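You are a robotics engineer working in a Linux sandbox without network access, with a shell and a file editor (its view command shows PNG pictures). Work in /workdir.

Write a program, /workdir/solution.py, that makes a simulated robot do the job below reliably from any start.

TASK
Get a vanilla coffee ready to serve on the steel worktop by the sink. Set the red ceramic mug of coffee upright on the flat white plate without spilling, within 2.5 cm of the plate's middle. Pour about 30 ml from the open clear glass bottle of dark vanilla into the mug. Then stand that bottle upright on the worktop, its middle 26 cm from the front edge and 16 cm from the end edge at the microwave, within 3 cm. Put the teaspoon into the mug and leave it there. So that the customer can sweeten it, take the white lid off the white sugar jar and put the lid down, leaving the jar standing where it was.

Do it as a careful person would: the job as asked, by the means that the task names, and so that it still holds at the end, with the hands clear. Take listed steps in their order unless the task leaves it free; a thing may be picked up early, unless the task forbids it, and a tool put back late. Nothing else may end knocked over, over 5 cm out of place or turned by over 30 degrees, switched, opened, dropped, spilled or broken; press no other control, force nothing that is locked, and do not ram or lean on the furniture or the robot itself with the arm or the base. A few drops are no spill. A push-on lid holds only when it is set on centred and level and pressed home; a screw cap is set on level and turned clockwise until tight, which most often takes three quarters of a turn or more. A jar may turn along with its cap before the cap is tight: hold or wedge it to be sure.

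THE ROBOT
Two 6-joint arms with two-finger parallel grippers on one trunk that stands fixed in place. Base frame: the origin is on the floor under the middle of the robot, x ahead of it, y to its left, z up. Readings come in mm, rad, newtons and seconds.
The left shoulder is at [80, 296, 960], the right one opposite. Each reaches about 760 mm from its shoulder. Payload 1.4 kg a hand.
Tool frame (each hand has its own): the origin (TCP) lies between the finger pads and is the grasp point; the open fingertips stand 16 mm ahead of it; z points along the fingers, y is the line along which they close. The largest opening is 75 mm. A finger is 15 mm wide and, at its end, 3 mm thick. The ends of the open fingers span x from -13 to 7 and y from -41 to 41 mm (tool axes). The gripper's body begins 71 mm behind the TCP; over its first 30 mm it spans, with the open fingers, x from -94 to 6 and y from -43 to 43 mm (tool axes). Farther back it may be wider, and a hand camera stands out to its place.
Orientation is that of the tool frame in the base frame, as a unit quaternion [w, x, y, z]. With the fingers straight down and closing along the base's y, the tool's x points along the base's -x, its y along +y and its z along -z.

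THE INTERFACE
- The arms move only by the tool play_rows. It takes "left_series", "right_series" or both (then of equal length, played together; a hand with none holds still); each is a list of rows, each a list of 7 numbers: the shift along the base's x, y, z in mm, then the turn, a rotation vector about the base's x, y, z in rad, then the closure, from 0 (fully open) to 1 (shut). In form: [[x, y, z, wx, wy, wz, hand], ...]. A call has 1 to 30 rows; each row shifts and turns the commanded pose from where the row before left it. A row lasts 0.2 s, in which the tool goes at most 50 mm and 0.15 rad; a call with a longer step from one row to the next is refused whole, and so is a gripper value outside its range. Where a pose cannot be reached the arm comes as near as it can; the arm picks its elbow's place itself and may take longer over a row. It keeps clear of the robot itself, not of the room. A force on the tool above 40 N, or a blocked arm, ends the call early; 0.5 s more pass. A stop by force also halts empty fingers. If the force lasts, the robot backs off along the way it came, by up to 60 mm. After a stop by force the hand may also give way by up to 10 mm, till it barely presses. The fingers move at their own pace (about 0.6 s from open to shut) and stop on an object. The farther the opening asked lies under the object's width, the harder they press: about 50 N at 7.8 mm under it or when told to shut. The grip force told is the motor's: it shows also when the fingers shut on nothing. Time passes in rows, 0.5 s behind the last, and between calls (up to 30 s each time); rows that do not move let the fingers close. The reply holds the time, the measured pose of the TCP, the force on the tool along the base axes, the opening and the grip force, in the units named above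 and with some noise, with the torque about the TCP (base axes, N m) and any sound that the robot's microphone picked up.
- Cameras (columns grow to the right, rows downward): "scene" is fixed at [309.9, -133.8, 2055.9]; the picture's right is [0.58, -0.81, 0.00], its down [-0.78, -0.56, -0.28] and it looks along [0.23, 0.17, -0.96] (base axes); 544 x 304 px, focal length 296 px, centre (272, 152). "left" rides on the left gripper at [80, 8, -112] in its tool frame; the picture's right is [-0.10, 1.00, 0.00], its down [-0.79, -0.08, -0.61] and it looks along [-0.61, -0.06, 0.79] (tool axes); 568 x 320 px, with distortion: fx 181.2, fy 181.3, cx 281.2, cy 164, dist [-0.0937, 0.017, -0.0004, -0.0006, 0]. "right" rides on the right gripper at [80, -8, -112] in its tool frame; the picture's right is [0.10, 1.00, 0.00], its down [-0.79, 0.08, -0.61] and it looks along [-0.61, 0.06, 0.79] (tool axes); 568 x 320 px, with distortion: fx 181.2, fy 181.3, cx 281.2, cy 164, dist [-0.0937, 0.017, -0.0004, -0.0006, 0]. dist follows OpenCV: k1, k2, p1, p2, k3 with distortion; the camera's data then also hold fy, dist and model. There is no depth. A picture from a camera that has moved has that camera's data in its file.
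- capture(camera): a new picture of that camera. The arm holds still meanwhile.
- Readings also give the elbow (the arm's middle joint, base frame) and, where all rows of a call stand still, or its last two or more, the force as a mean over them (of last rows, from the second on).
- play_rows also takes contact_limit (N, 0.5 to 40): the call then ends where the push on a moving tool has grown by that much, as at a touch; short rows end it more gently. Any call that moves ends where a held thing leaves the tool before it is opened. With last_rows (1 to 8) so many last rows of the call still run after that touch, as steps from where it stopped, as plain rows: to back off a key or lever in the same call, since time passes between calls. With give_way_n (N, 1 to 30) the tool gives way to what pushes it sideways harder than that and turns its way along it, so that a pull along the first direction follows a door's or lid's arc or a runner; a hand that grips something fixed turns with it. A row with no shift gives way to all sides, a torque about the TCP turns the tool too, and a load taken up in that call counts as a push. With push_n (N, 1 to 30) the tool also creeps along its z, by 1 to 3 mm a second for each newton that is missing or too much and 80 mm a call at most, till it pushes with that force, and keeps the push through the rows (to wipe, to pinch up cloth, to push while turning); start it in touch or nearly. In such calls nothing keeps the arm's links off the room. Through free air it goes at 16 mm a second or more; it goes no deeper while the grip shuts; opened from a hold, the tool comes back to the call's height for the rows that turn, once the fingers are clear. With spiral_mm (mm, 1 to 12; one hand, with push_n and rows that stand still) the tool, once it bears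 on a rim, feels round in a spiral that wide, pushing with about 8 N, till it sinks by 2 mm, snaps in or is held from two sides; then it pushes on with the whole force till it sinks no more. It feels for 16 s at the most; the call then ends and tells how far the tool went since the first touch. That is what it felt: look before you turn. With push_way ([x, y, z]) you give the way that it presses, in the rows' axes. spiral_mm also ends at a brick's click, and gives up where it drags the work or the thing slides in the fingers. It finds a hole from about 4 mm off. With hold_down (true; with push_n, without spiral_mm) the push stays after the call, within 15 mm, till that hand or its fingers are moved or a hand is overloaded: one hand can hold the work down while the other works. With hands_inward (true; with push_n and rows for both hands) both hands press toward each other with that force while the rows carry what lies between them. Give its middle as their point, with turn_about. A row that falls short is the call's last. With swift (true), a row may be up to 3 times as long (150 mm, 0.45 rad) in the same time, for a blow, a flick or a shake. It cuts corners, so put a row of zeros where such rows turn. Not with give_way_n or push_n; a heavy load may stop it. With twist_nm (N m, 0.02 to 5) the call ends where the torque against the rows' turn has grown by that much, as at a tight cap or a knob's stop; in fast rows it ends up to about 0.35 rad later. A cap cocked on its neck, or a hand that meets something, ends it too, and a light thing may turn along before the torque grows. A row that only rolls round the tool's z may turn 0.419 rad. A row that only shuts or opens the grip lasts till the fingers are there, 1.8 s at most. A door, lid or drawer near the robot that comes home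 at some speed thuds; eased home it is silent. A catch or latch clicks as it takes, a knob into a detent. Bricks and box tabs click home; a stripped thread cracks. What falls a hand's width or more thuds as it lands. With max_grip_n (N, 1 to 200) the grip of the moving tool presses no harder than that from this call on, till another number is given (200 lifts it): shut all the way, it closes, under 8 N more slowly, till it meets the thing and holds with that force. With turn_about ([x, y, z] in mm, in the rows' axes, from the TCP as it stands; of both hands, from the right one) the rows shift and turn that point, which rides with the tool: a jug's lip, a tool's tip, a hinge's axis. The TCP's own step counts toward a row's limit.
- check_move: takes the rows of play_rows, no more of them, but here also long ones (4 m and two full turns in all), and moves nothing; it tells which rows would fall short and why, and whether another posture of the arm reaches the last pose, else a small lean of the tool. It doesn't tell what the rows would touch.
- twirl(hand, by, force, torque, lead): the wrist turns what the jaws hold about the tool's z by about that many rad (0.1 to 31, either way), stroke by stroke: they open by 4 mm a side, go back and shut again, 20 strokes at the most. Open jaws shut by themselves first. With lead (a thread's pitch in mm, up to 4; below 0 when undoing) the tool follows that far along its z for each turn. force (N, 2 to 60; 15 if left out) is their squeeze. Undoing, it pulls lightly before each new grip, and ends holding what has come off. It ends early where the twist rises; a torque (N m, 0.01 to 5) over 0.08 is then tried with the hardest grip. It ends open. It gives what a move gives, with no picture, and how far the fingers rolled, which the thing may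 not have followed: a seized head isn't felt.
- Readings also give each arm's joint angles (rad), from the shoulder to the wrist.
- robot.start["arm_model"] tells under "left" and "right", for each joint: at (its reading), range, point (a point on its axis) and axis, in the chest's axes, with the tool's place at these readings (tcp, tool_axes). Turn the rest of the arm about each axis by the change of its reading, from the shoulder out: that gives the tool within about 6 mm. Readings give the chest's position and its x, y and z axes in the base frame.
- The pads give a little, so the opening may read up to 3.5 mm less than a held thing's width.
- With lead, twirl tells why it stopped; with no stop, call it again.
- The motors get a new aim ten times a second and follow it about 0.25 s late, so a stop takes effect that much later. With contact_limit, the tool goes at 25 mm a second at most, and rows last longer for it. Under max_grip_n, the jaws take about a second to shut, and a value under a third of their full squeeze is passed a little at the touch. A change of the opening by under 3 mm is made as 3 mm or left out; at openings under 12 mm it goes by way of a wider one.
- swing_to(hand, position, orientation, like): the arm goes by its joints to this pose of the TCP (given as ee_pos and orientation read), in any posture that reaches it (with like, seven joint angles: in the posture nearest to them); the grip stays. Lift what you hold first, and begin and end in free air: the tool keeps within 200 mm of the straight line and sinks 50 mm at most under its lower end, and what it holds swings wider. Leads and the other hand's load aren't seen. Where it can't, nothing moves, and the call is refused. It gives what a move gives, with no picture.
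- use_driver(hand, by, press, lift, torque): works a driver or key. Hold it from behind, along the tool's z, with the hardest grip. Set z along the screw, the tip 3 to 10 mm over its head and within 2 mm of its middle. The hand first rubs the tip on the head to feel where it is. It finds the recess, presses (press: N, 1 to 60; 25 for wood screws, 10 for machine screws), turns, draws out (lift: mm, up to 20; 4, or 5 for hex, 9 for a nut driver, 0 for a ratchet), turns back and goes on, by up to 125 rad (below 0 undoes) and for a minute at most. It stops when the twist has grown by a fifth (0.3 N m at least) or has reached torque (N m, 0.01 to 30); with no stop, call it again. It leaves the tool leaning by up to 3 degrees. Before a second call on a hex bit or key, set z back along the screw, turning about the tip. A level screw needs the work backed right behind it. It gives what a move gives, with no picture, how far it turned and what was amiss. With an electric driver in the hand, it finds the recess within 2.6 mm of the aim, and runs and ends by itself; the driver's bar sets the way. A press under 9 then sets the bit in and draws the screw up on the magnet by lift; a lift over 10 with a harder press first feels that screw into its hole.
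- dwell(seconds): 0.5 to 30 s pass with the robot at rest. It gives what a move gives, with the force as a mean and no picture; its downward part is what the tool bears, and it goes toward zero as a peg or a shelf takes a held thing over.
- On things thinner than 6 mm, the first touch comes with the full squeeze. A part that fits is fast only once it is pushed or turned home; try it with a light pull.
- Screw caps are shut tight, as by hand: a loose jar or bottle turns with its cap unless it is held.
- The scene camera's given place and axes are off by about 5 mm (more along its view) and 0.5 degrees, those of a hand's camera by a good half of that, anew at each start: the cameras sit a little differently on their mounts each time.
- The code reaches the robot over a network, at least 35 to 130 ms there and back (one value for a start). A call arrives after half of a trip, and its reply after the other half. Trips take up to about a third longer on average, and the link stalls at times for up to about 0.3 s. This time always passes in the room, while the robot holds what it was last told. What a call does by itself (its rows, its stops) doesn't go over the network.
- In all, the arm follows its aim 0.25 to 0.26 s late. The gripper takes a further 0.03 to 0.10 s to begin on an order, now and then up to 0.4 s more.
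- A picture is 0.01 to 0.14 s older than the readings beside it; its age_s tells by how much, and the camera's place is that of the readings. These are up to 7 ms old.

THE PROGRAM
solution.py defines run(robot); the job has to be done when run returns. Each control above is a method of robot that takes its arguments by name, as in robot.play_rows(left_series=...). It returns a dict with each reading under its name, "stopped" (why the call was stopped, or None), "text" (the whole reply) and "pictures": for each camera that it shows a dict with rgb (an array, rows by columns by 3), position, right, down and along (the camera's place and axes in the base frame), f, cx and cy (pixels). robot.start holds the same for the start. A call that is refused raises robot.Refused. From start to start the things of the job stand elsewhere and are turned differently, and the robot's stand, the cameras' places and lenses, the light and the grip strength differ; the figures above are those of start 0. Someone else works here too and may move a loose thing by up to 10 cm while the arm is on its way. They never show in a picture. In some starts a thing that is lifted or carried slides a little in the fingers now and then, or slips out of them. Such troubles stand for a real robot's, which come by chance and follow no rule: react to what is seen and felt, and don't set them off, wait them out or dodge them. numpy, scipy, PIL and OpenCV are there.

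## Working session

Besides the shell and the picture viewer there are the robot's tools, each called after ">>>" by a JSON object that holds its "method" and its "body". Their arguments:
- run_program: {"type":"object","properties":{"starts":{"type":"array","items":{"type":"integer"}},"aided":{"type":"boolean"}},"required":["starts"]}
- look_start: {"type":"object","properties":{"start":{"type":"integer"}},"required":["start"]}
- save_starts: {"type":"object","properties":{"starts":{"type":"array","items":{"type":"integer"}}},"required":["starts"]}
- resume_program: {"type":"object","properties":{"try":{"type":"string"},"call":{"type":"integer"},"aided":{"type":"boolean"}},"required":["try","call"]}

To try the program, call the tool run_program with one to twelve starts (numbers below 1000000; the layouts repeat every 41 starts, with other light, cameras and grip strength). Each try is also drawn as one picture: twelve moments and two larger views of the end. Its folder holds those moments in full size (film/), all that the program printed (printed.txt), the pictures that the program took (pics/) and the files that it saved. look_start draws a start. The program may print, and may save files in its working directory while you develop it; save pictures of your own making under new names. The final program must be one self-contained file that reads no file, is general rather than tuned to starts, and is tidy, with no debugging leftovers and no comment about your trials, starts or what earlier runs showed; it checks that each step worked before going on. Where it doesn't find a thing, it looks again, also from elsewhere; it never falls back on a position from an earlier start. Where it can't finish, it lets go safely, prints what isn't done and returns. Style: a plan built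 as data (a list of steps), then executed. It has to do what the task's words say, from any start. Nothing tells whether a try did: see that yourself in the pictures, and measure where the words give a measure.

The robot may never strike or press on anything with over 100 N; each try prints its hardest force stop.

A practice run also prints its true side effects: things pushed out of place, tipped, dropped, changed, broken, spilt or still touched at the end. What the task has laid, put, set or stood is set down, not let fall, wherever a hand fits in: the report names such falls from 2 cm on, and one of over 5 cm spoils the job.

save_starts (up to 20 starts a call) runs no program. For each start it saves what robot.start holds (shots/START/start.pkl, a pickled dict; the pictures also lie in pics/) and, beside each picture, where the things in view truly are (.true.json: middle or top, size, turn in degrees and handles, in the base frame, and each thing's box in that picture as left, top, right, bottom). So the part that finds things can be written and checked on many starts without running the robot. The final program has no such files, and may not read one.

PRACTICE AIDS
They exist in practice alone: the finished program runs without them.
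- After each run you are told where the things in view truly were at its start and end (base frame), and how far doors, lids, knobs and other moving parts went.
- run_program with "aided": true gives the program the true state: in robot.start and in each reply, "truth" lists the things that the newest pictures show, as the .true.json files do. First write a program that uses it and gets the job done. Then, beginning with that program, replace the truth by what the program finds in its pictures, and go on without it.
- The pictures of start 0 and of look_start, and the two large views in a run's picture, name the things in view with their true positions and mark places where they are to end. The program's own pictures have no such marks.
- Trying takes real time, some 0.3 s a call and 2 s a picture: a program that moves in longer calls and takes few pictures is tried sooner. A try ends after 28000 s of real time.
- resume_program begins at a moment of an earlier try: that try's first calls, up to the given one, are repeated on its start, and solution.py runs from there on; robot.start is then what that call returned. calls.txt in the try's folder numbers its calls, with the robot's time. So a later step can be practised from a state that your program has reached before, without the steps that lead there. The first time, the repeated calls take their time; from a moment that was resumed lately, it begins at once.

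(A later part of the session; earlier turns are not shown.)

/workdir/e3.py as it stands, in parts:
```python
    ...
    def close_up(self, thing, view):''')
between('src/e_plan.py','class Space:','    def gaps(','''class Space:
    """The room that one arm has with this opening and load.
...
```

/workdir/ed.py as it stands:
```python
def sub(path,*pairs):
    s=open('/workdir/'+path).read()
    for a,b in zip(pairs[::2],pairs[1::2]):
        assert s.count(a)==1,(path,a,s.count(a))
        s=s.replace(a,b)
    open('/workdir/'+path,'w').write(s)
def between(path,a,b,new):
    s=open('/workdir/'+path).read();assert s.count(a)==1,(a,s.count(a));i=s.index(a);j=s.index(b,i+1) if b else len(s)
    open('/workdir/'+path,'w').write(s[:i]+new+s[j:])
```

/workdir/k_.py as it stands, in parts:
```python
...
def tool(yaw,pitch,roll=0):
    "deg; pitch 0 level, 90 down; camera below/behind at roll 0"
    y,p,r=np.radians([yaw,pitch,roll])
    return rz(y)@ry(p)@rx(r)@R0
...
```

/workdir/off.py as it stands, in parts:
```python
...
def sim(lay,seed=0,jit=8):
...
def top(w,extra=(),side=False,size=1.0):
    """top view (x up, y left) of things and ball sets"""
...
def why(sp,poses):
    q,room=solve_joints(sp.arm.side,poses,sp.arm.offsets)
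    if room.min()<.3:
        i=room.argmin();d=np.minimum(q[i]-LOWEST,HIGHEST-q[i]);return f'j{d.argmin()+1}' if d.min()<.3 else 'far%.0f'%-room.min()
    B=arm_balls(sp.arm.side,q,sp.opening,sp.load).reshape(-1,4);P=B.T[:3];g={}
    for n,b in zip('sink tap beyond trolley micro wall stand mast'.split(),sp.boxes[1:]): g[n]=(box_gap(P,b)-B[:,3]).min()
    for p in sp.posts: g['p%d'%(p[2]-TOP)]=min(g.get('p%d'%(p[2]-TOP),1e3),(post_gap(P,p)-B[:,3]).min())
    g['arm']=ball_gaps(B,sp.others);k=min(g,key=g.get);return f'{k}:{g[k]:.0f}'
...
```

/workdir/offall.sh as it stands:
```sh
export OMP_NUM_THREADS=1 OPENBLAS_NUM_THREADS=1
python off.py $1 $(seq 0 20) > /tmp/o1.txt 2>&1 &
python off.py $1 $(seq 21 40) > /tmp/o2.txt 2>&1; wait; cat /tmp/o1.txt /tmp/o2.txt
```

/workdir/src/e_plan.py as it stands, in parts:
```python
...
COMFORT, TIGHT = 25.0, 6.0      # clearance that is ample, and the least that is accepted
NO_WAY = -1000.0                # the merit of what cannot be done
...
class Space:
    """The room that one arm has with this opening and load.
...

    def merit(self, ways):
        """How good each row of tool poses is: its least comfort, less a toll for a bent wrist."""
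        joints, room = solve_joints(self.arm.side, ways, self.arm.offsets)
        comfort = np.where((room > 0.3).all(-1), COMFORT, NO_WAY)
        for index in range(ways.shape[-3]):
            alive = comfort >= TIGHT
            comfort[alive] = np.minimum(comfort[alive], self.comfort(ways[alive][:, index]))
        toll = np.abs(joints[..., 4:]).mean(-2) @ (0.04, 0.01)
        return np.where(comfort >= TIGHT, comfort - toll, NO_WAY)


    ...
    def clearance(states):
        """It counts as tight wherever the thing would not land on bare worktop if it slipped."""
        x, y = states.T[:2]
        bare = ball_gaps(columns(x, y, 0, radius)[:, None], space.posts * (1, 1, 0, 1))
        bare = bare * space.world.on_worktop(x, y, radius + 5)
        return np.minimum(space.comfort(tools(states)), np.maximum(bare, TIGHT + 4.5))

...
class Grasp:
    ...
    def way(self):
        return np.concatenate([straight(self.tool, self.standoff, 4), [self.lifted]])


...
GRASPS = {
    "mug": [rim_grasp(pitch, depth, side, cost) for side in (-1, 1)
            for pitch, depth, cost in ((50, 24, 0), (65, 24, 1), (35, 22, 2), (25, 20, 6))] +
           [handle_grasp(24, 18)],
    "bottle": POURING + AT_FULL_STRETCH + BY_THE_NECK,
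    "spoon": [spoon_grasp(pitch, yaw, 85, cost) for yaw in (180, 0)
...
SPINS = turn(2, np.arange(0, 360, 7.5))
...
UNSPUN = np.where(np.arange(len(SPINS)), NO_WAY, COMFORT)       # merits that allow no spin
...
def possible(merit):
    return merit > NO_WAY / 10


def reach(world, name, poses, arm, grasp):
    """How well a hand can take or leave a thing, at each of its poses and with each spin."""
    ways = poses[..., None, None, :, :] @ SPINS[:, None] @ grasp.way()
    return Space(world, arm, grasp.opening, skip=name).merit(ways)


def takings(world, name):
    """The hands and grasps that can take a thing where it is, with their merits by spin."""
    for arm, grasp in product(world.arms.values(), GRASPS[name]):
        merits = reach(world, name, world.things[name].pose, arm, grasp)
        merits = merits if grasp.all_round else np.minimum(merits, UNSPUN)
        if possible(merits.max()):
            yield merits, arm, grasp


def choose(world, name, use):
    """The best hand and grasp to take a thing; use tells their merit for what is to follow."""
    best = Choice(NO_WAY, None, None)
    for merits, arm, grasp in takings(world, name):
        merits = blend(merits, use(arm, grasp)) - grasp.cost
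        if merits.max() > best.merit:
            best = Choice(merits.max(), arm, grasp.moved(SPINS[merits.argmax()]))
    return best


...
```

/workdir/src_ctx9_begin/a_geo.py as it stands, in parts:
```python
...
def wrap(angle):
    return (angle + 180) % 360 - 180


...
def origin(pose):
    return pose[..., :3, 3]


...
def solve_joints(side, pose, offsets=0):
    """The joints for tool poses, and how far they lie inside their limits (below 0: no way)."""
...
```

View /workdir/v/a.png

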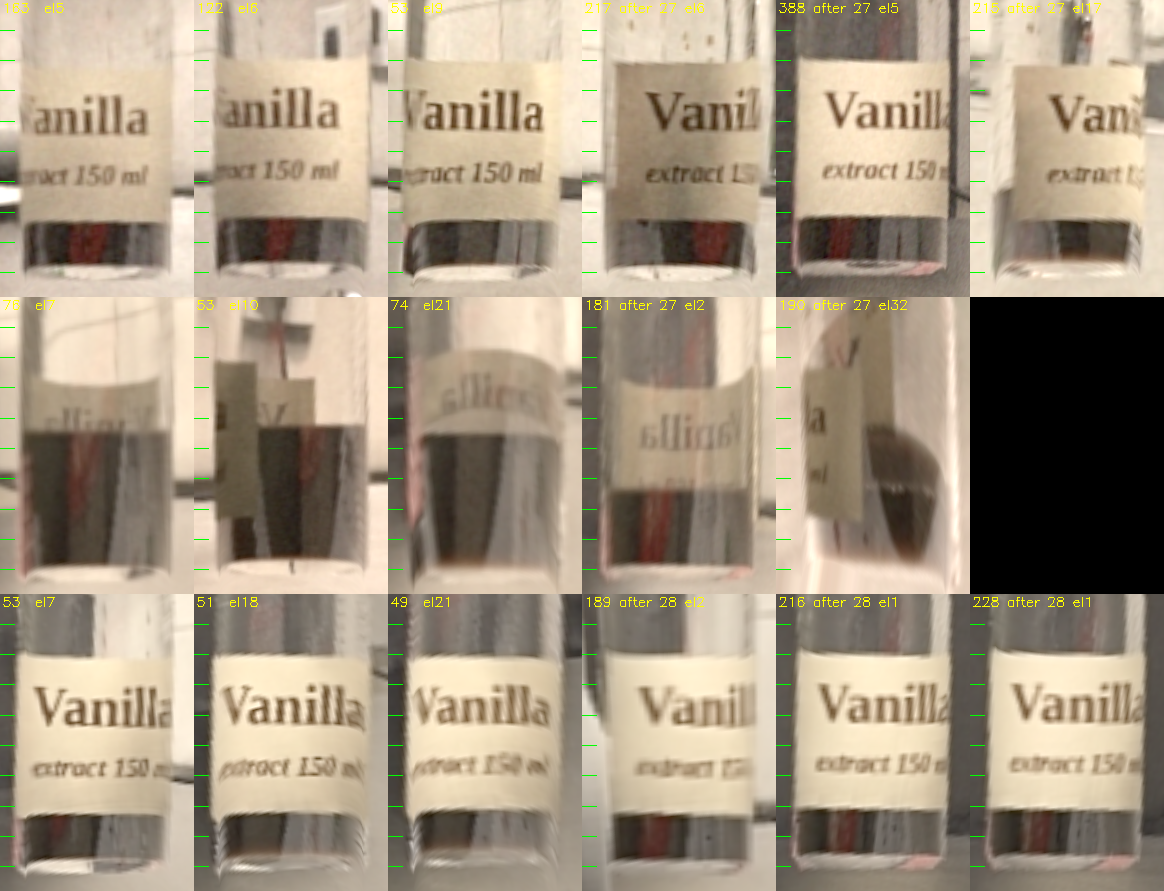

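```bash
cd /workdir && cat /tmp/offall3.txt | cut -c1-150 | awk 'NF>11' ; cat > t48.py <<'E'
from off import *
for seed in range(int(sys.argv[1]),int(sys.argv[2])):
    j,s=sim(30,seed,3);print(seed,s,[a.offsets.round(1).tolist() for a in j.arms.values()][0],flush=True)
E
export OMP_NUM_THREADS=1 OPENBLAS_NUM_THREADS=1; (timeout 560 python t48.py 1 7 > /tmp/a.txt &  timeout 560 python t48.py 7 13 > /tmp/b.txt; wait); cat /tmp/a.txt /tmp/b.txt
```

```text
 4 mugR25:19 mugL25:16 botL17:13 spoL42:19 spoR70:7 jarL18:-0 jarR42:-0 | 142 1168 12s
 8 mugL25:18 mugL50:25 mugL24:-5 botL17:9 spoL55:17 spoL90:6 jarL18:-1 jarR42:-1 | 161 1346 31s
 9 mugR35:23 botL3:4 botL13:11 spoR90:23 spoR70:16 jarR18:6 jarL50:6 | 143 1143 40s
16 mugR50:24 botR22:19 botL22:25 spoR42:19 spoR70:17 jarL18:17 jarR50:17 | 134 1091 47s
29 mugR25:17 botL22:24 botR17:10 botL22:25 spoR70:23 spoR90:12 jarR18:15 jarL42:15 | 148 1188 60s
30 mugR35:23 FAIL pour 30 ml o: no hand can take the bottle | 18 130 33s
34 mugR50:25 botL22:23 botR22:20 botL45:22 spoR70:17 jarR18:1 jarL42:1 | 145 1230 63s
37 mugR25:19 botL3:7 botR22:11 spoR70:23 spoR90:12 jarL18:10 jarR42:10 | 132 1104 31s
1 30 mugR35:23 botR-6:1 botL22:11 spoR70:16 jarL18:6 jarR50:6 | 129 1063 46s [-1.1, -0.3, -1.1, -2.3, 3.3, -1.6]
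2 30 mugR35:23 botR-6:-2 botR22:9 botL30:18 spoR70:16 jarL18:5 jarR50:5 | 144 1197 54s [0.8, 0.1, 1.2, -3.4, -1.7, 2.2]
3 30 mugR35:23 botR-6:1 botL13:12 spoR70:16 jarL18:6 jarR50:6 | 128 1041 36s [0.6, 0.1, 0.4, -0.1, 2.0, -3.4]
4 30 mugR35:23 botR-6:-1 botL22:11 spoR70:16 jarL18:6 jarR50:6 | 130 1109 43s [0.5, 0.3, -1.8, 0.9, 2.2, -0.9]
5 30 mugR35:23 botR-6:-2 botR22:9 botL30:18 spoR70:16 jarL18:6 jarR50:6 | 144 1203 33s [-1.0, -0.5, 0.2, -1.5, -3.8, 0.5]
6 30 mugR35:23 FAIL pour 30 ml o: no hand can take the bottle | 18 128 19s [0.1, 0.0, -0.0, 2.1, 4.9, 3.6]
7 30 mugR35:23 botR-6:-3 botL17:13 spoR70:16 jarL18:6 jarR50:6 | 130 1110 28s [0.1, -0.2, 0.1, 0.6, 4.2, -3.8]
8 30 mugR35:23 FAIL pour 30 ml o: no hand can take the bottle | 18 128 21s [-0.5, 0.3, -0.2, -1.8, 4.7, 3.9]
9 30 mugR35:23 FAIL pour 30 ml o: no hand can take the bottle | 18 129 21s [0.9, -0.4, -0.0, 3.4, -1.3, 0.3]
10 30 mugR35:23 botR-6:1 botL10:11 spoR70:16 jarL18:6 jarR50:6 | 129 1046 28s [-0.5, -0.2, -0.3, -2.8, 4.4, -1.6]
11 30 mugR35:23 FAIL pour 30 ml o: no hand can take the bottle | 18 128 27s [-1.0, 0.4, -1.7, -2.6, 1.2, 4.3]
12 30 mugR35:23 botR-6:1 botL17:13 spoR70:16 jarL18:6 jarR50:6 | 130 1108 32s [-0.3, -0.5, -0.4, -0.4, -0.5, -0.5]
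```

```bash
cd /workdir && cat t41.py; cat > t49.py <<'E'
from off import *
j,s=sim(30,int(sys.argv[1]),3);print(s);w=j.world
print({n:origin(t.pose)[:2].round().tolist() for n,t in w.things.items()},w.corner)
P=w.things['bottle'].pose
for a in j.arms.values():
    print(a.side,a.offsets.round(1))
    for g in GRASPS['bottle'][8:]:
        sp=Space(w,a,g.opening,skip='bottle');ways=P@SPINS[:,None]@g.way()
        room=solve_joints(a.side,ways,a.offsets)[1].min(1);ks=np.argsort(-room)[:4]
        print('  h%.0f p%.0f a%.0f'%(g.tool[2,3],np.degrees(np.arcsin(-g.tool[2,2])),-g.tool[0,3]),[(int(wrap(k*7.5)),why(sp,ways[k])) for k in ks])
cv2.imwrite('v/a.png',top(w))
E
python t49.py 6
```

```text
from off import *
j,s=sim(int(sys.argv[1]),int(sys.argv[2]));print(s);w=j.world;name=sys.argv[3]
print({k:origin(t.pose).round() for k,t in w.things.items()},w.corner)
from collections import Counter
for a in j.arms.values():
    print(a.side,a.offsets)
    for g in GRASPS[name]:
        sp=Space(w,a,g.opening,skip=name);P=w.things[name].pose
        m=reach(w,name,P,a,g)
        c=Counter(why(sp,P@S@g.way()) for S in (SPINS if g.all_round else SPINS[:1]))
        print('  p%.0f h%.0f'%(np.degrees(np.arcsin(-g.tool[2,2])),g.tool[2,3]),'%.0f'%m.max(),[k for k in c if not k.startswith('j') and not (k.startswith('far') and int(k[3:])>25)][:9])
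30 mugR35:23 FAIL pour 30 ml o: no hand can take the bottle | 18 128 28s
{'plate': [560.0, -157.0], 'jar': [569.0, 60.0], 'bottle': [757.0, 5.0], 'spoon': [382.0, -219.0], 'cap': [500.0, 230.0], 'soap': [900.0, -300.0], 'bowl': [850.0, -80.0], 'mug': [567.0, -164.0]} [350. 300.]
left [ 0.1  0.  -0.   2.1  4.9  3.6]
  h89 p10 a-0 [(-22, 'far7'), (-30, 'far9'), (-15, 'far9'), (-37, 'far13')]
  h89 p10 a8 [(-22, 'p145:-20'), (-30, 'far1'), (-15, 'far1'), (-37, 'far6')]
  h89 p10 a15 [(-22, 'p145:-20'), (-30, 'p145:-14'), (-15, 'p145:-41'), (-37, 'p145:-10')]
  h89 p10 a21 [(-22, 'p145:-20'), (-30, 'p145:-14'), (-15, 'p145:-46'), (-37, 'p145:-15')]
  h105 p3 a-0 [(-22, 'p145:-22'), (-30, 'p145:-12'), (-15, 'p145:-46'), (-37, 'far2')]
  h105 p3 a8 [(-22, 'p145:-23'), (-30, 'p145:-15'), (-15, 'p145:-40'), (-37, 'p145:-11')]
  h105 p3 a15 [(-22, 'p145:-23'), (-30, 'p145:-17'), (-15, 'p145:-41'), (-37, 'p145:-17')]
  h105 p3 a21 [(-22, 'p145:-23'), (-30, 'p145:-20'), (-15, 'p145:-46'), (-37, 'p145:-22')]
  h153 p60 a-0 [(-22, 'far229'), (-30, 'far230'), (-15, 'far230'), (-37, 'far232')]
  h150 p45 a-0 [(-22, 'far164'), (-30, 'far165'), (-15, 'far165'), (-37, 'far168')]
  h148 p30 a-0 [(-22, 'far101'), (-30, 'far103'), (-15, 'far103'), (-37, 'far107')]
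  h146 p10 a3 [(-22, 'far27'), (-30, 'far29'), (-15, 'far30'), (-37, 'far36')]
  h143 p-6 a4 [(-22, 'far-0'), (-30, 'far2'), (-15, 'far3'), (-37, 'far10')]
  h143 p-6 a12 [(-22, 'p145:-15'), (-30, 'p145:-8'), (-15, 'p145:-28'), (-37, 'far4')]
right [ 0.9 -1.5  0.1 -1.2 -1.8  2.1]
  h89 p10 a-0 [(22, 'far11'), (30, 'far12'), (15, 'far13'), (37, 'far16')]
  h89 p10 a8 [(22, 'far3'), (30, 'far4'), (15, 'far5'), (37, 'far9')]
  h89 p10 a15 [(22, 'p20:-8'), (30, 'p20:-8'), (15, 'p20:-5'), (37, 'far2')]
  h89 p10 a21 [(22, 'p20:-8'), (30, 'p20:-10'), (15, 'p20:-6'), (37, 'p104:-14')]
  h105 p3 a-0 [(22, 'p20:1'), (30, 'far1'), (15, 'far2'), (37, 'far5')]
  h105 p3 a8 [(22, 'p20:-3'), (30, 'p20:-5'), (15, 'p20:3'), (37, 'p104:-6')]
  h105 p3 a15 [(22, 'p20:-5'), (30, 'p20:-5'), (15, 'p20:2'), (37, 'p104:-13')]
  h105 p3 a21 [(22, 'p20:-5'), (30, 'p20:-7'), (15, 'p20:1'), (37, 'p104:-19')]
  h153 p60 a-0 [(22, 'far232'), (30, 'far233'), (15, 'far233'), (37, 'far235')]
  h150 p45 a-0 [(22, 'far167'), (30, 'far168'), (15, 'far169'), (37, 'far171')]
  h148 p30 a-0 [(22, 'far105'), (30, 'far106'), (15, 'far106'), (37, 'far109')]
  h146 p10 a3 [(22, 'far30'), (30, 'far32'), (15, 'far34'), (37, 'far39')]
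  h143 p-6 a4 [(22, 'far3'), (30, 'far5'), (15, 'far7'), (37, 'far13')]
  h143 p-6 a12 [(22, 'p97:4'), (30, 'p104:-4'), (15, 'far-0'), (37, 'far6')]
```

View /workdir/v/a.png

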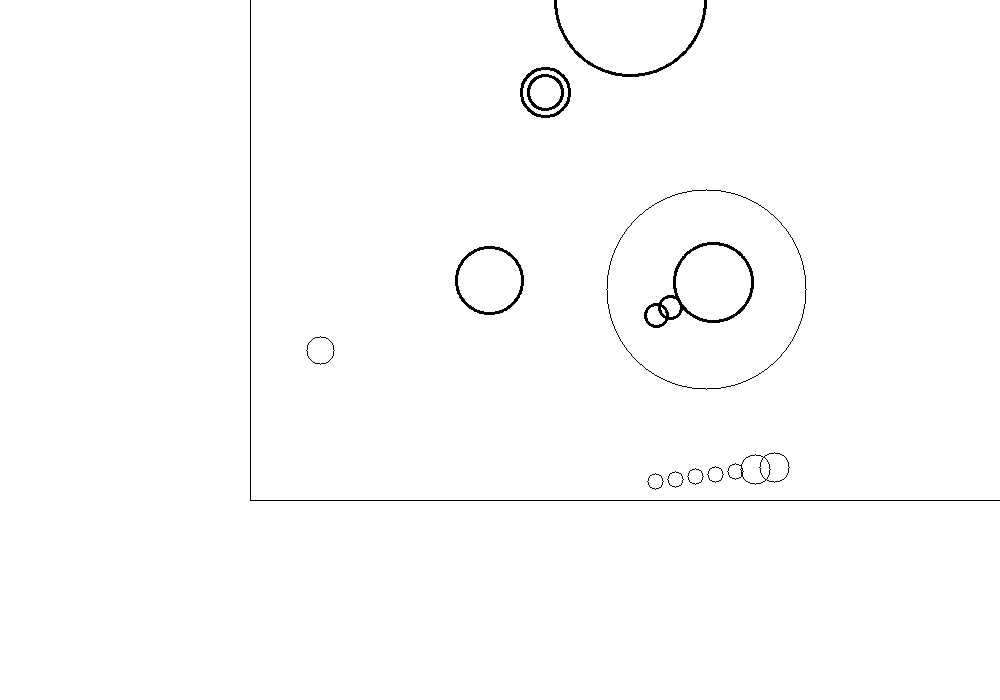

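```bash
cd /workdir && cat > e1.py <<'E'
from ed import *
sub('src/e_plan.py','''    def merit(self, ways):
''','''    def merit(self, ways, least=TIGHT):
''','''            alive = comfort >= TIGHT
''','''            alive = comfort >= least
''','''        return np.where(comfort >= TIGHT, comfort - toll, NO_WAY)''','''        return np.where(comfort >= least, comfort - toll, NO_WAY)''',
'''def reach(world, name, poses, arm, grasp):''','''def reach(world, name, poses, arm, grasp, least=TIGHT):''',
'''skip=name).merit(ways)


def takings''','''skip=name).merit(ways, least)


def takings''')
between('src/e_plan.py','def takings','def choose','''def takings(world, name, least=TIGHT):
    """The hands and grasps that can take a thing, with their merits by spin; at need, with less clearance."""
    found = []
    for arm, grasp in product(world.arms.values(), GRASPS[name]):
        merits = reach(world, name, world.things[name].pose, arm, grasp, least)
        merits = merits if grasp.all_round else np.minimum(merits, UNSPUN)
        if possible(merits.max()):
            found.append((merits, arm, grasp))
    return found if found or least < 0 else takings(world, name, least - 4)


''')
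sub('src/e_plan.py','"""The hands and grasps that can take a thing, with their merits by spin; at need, with less clearance."""','"""The hands and grasps that can take a thing, with merits by spin; at need with less clearance."""')
E
python e1.py && bash build.sh; export OMP_NUM_THREADS=1 OPENBLAS_NUM_THREADS=1; cat > t48.py <<'E'
from off import *
for seed in map(int,sys.argv[1:]):
    j,s=sim(30,seed,3);print(seed,s,flush=True)
E
(timeout 560 python t48.py 6 8 13 14 15 > /tmp/a.txt &  timeout 560 python t48.py 9 11 16 17 18 > /tmp/b.txt; wait); cat /tmp/a.txt /tmp/b.txt
```

```text
6 30 mugR35:23 botR3:-3 botL22:11 spoR70:16 jarR18:6 jarL50:6 | 130 1020 38s
8 30 mugR35:23 botR-6:-4 botR22:9 botL30:19 spoR70:16 jarL18:6 jarR50:6 | 144 1190 41s
13 30 mugR35:23 botR3:-3 botL22:11 spoR70:16 jarL18:6 jarR50:6 | 130 1060 32s
14 30 mugR35:23 botR-6:-2 botL17:12 spoR70:16 jarL18:6 jarR50:6 | 130 1099 39s
15 30 mugR35:23 botR3:-6 botR22:16 botL30:19 spoR70:16 jarL18:6 jarR50:6 | 143 1166 50s
9 30 mugR35:23 botR-6:-6 botR22:9 botL30:19 spoR70:16 jarR18:6 jarL50:6 | 143 1173 39s
11 30 mugR35:23 botR-6:-5 botR22:9 botL30:19 spoR70:16 jarL18:6 jarR50:6 | 144 1208 42s
16 30 mugR35:23 botR-6:-3 botL17:14 spoR70:16 jarL18:6 jarR50:6 | 129 1072 40s
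17 30 mugR35:23 botR3:-4 botL13:12 spoR70:16 jarL18:6 jarR50:6 | 129 1040 28s
18 30 mugR35:23 botR3:-3 botR22:15 botL30:20 spoR70:16 jarR18:6 jarL50:6 | 144 1172 32s
```

```bash
cd /workdir && cp -r src src_b026; (nohup bash offall.sh 101 > /tmp/offall101.txt 2>&1 &)
```

```text
(no output)
```

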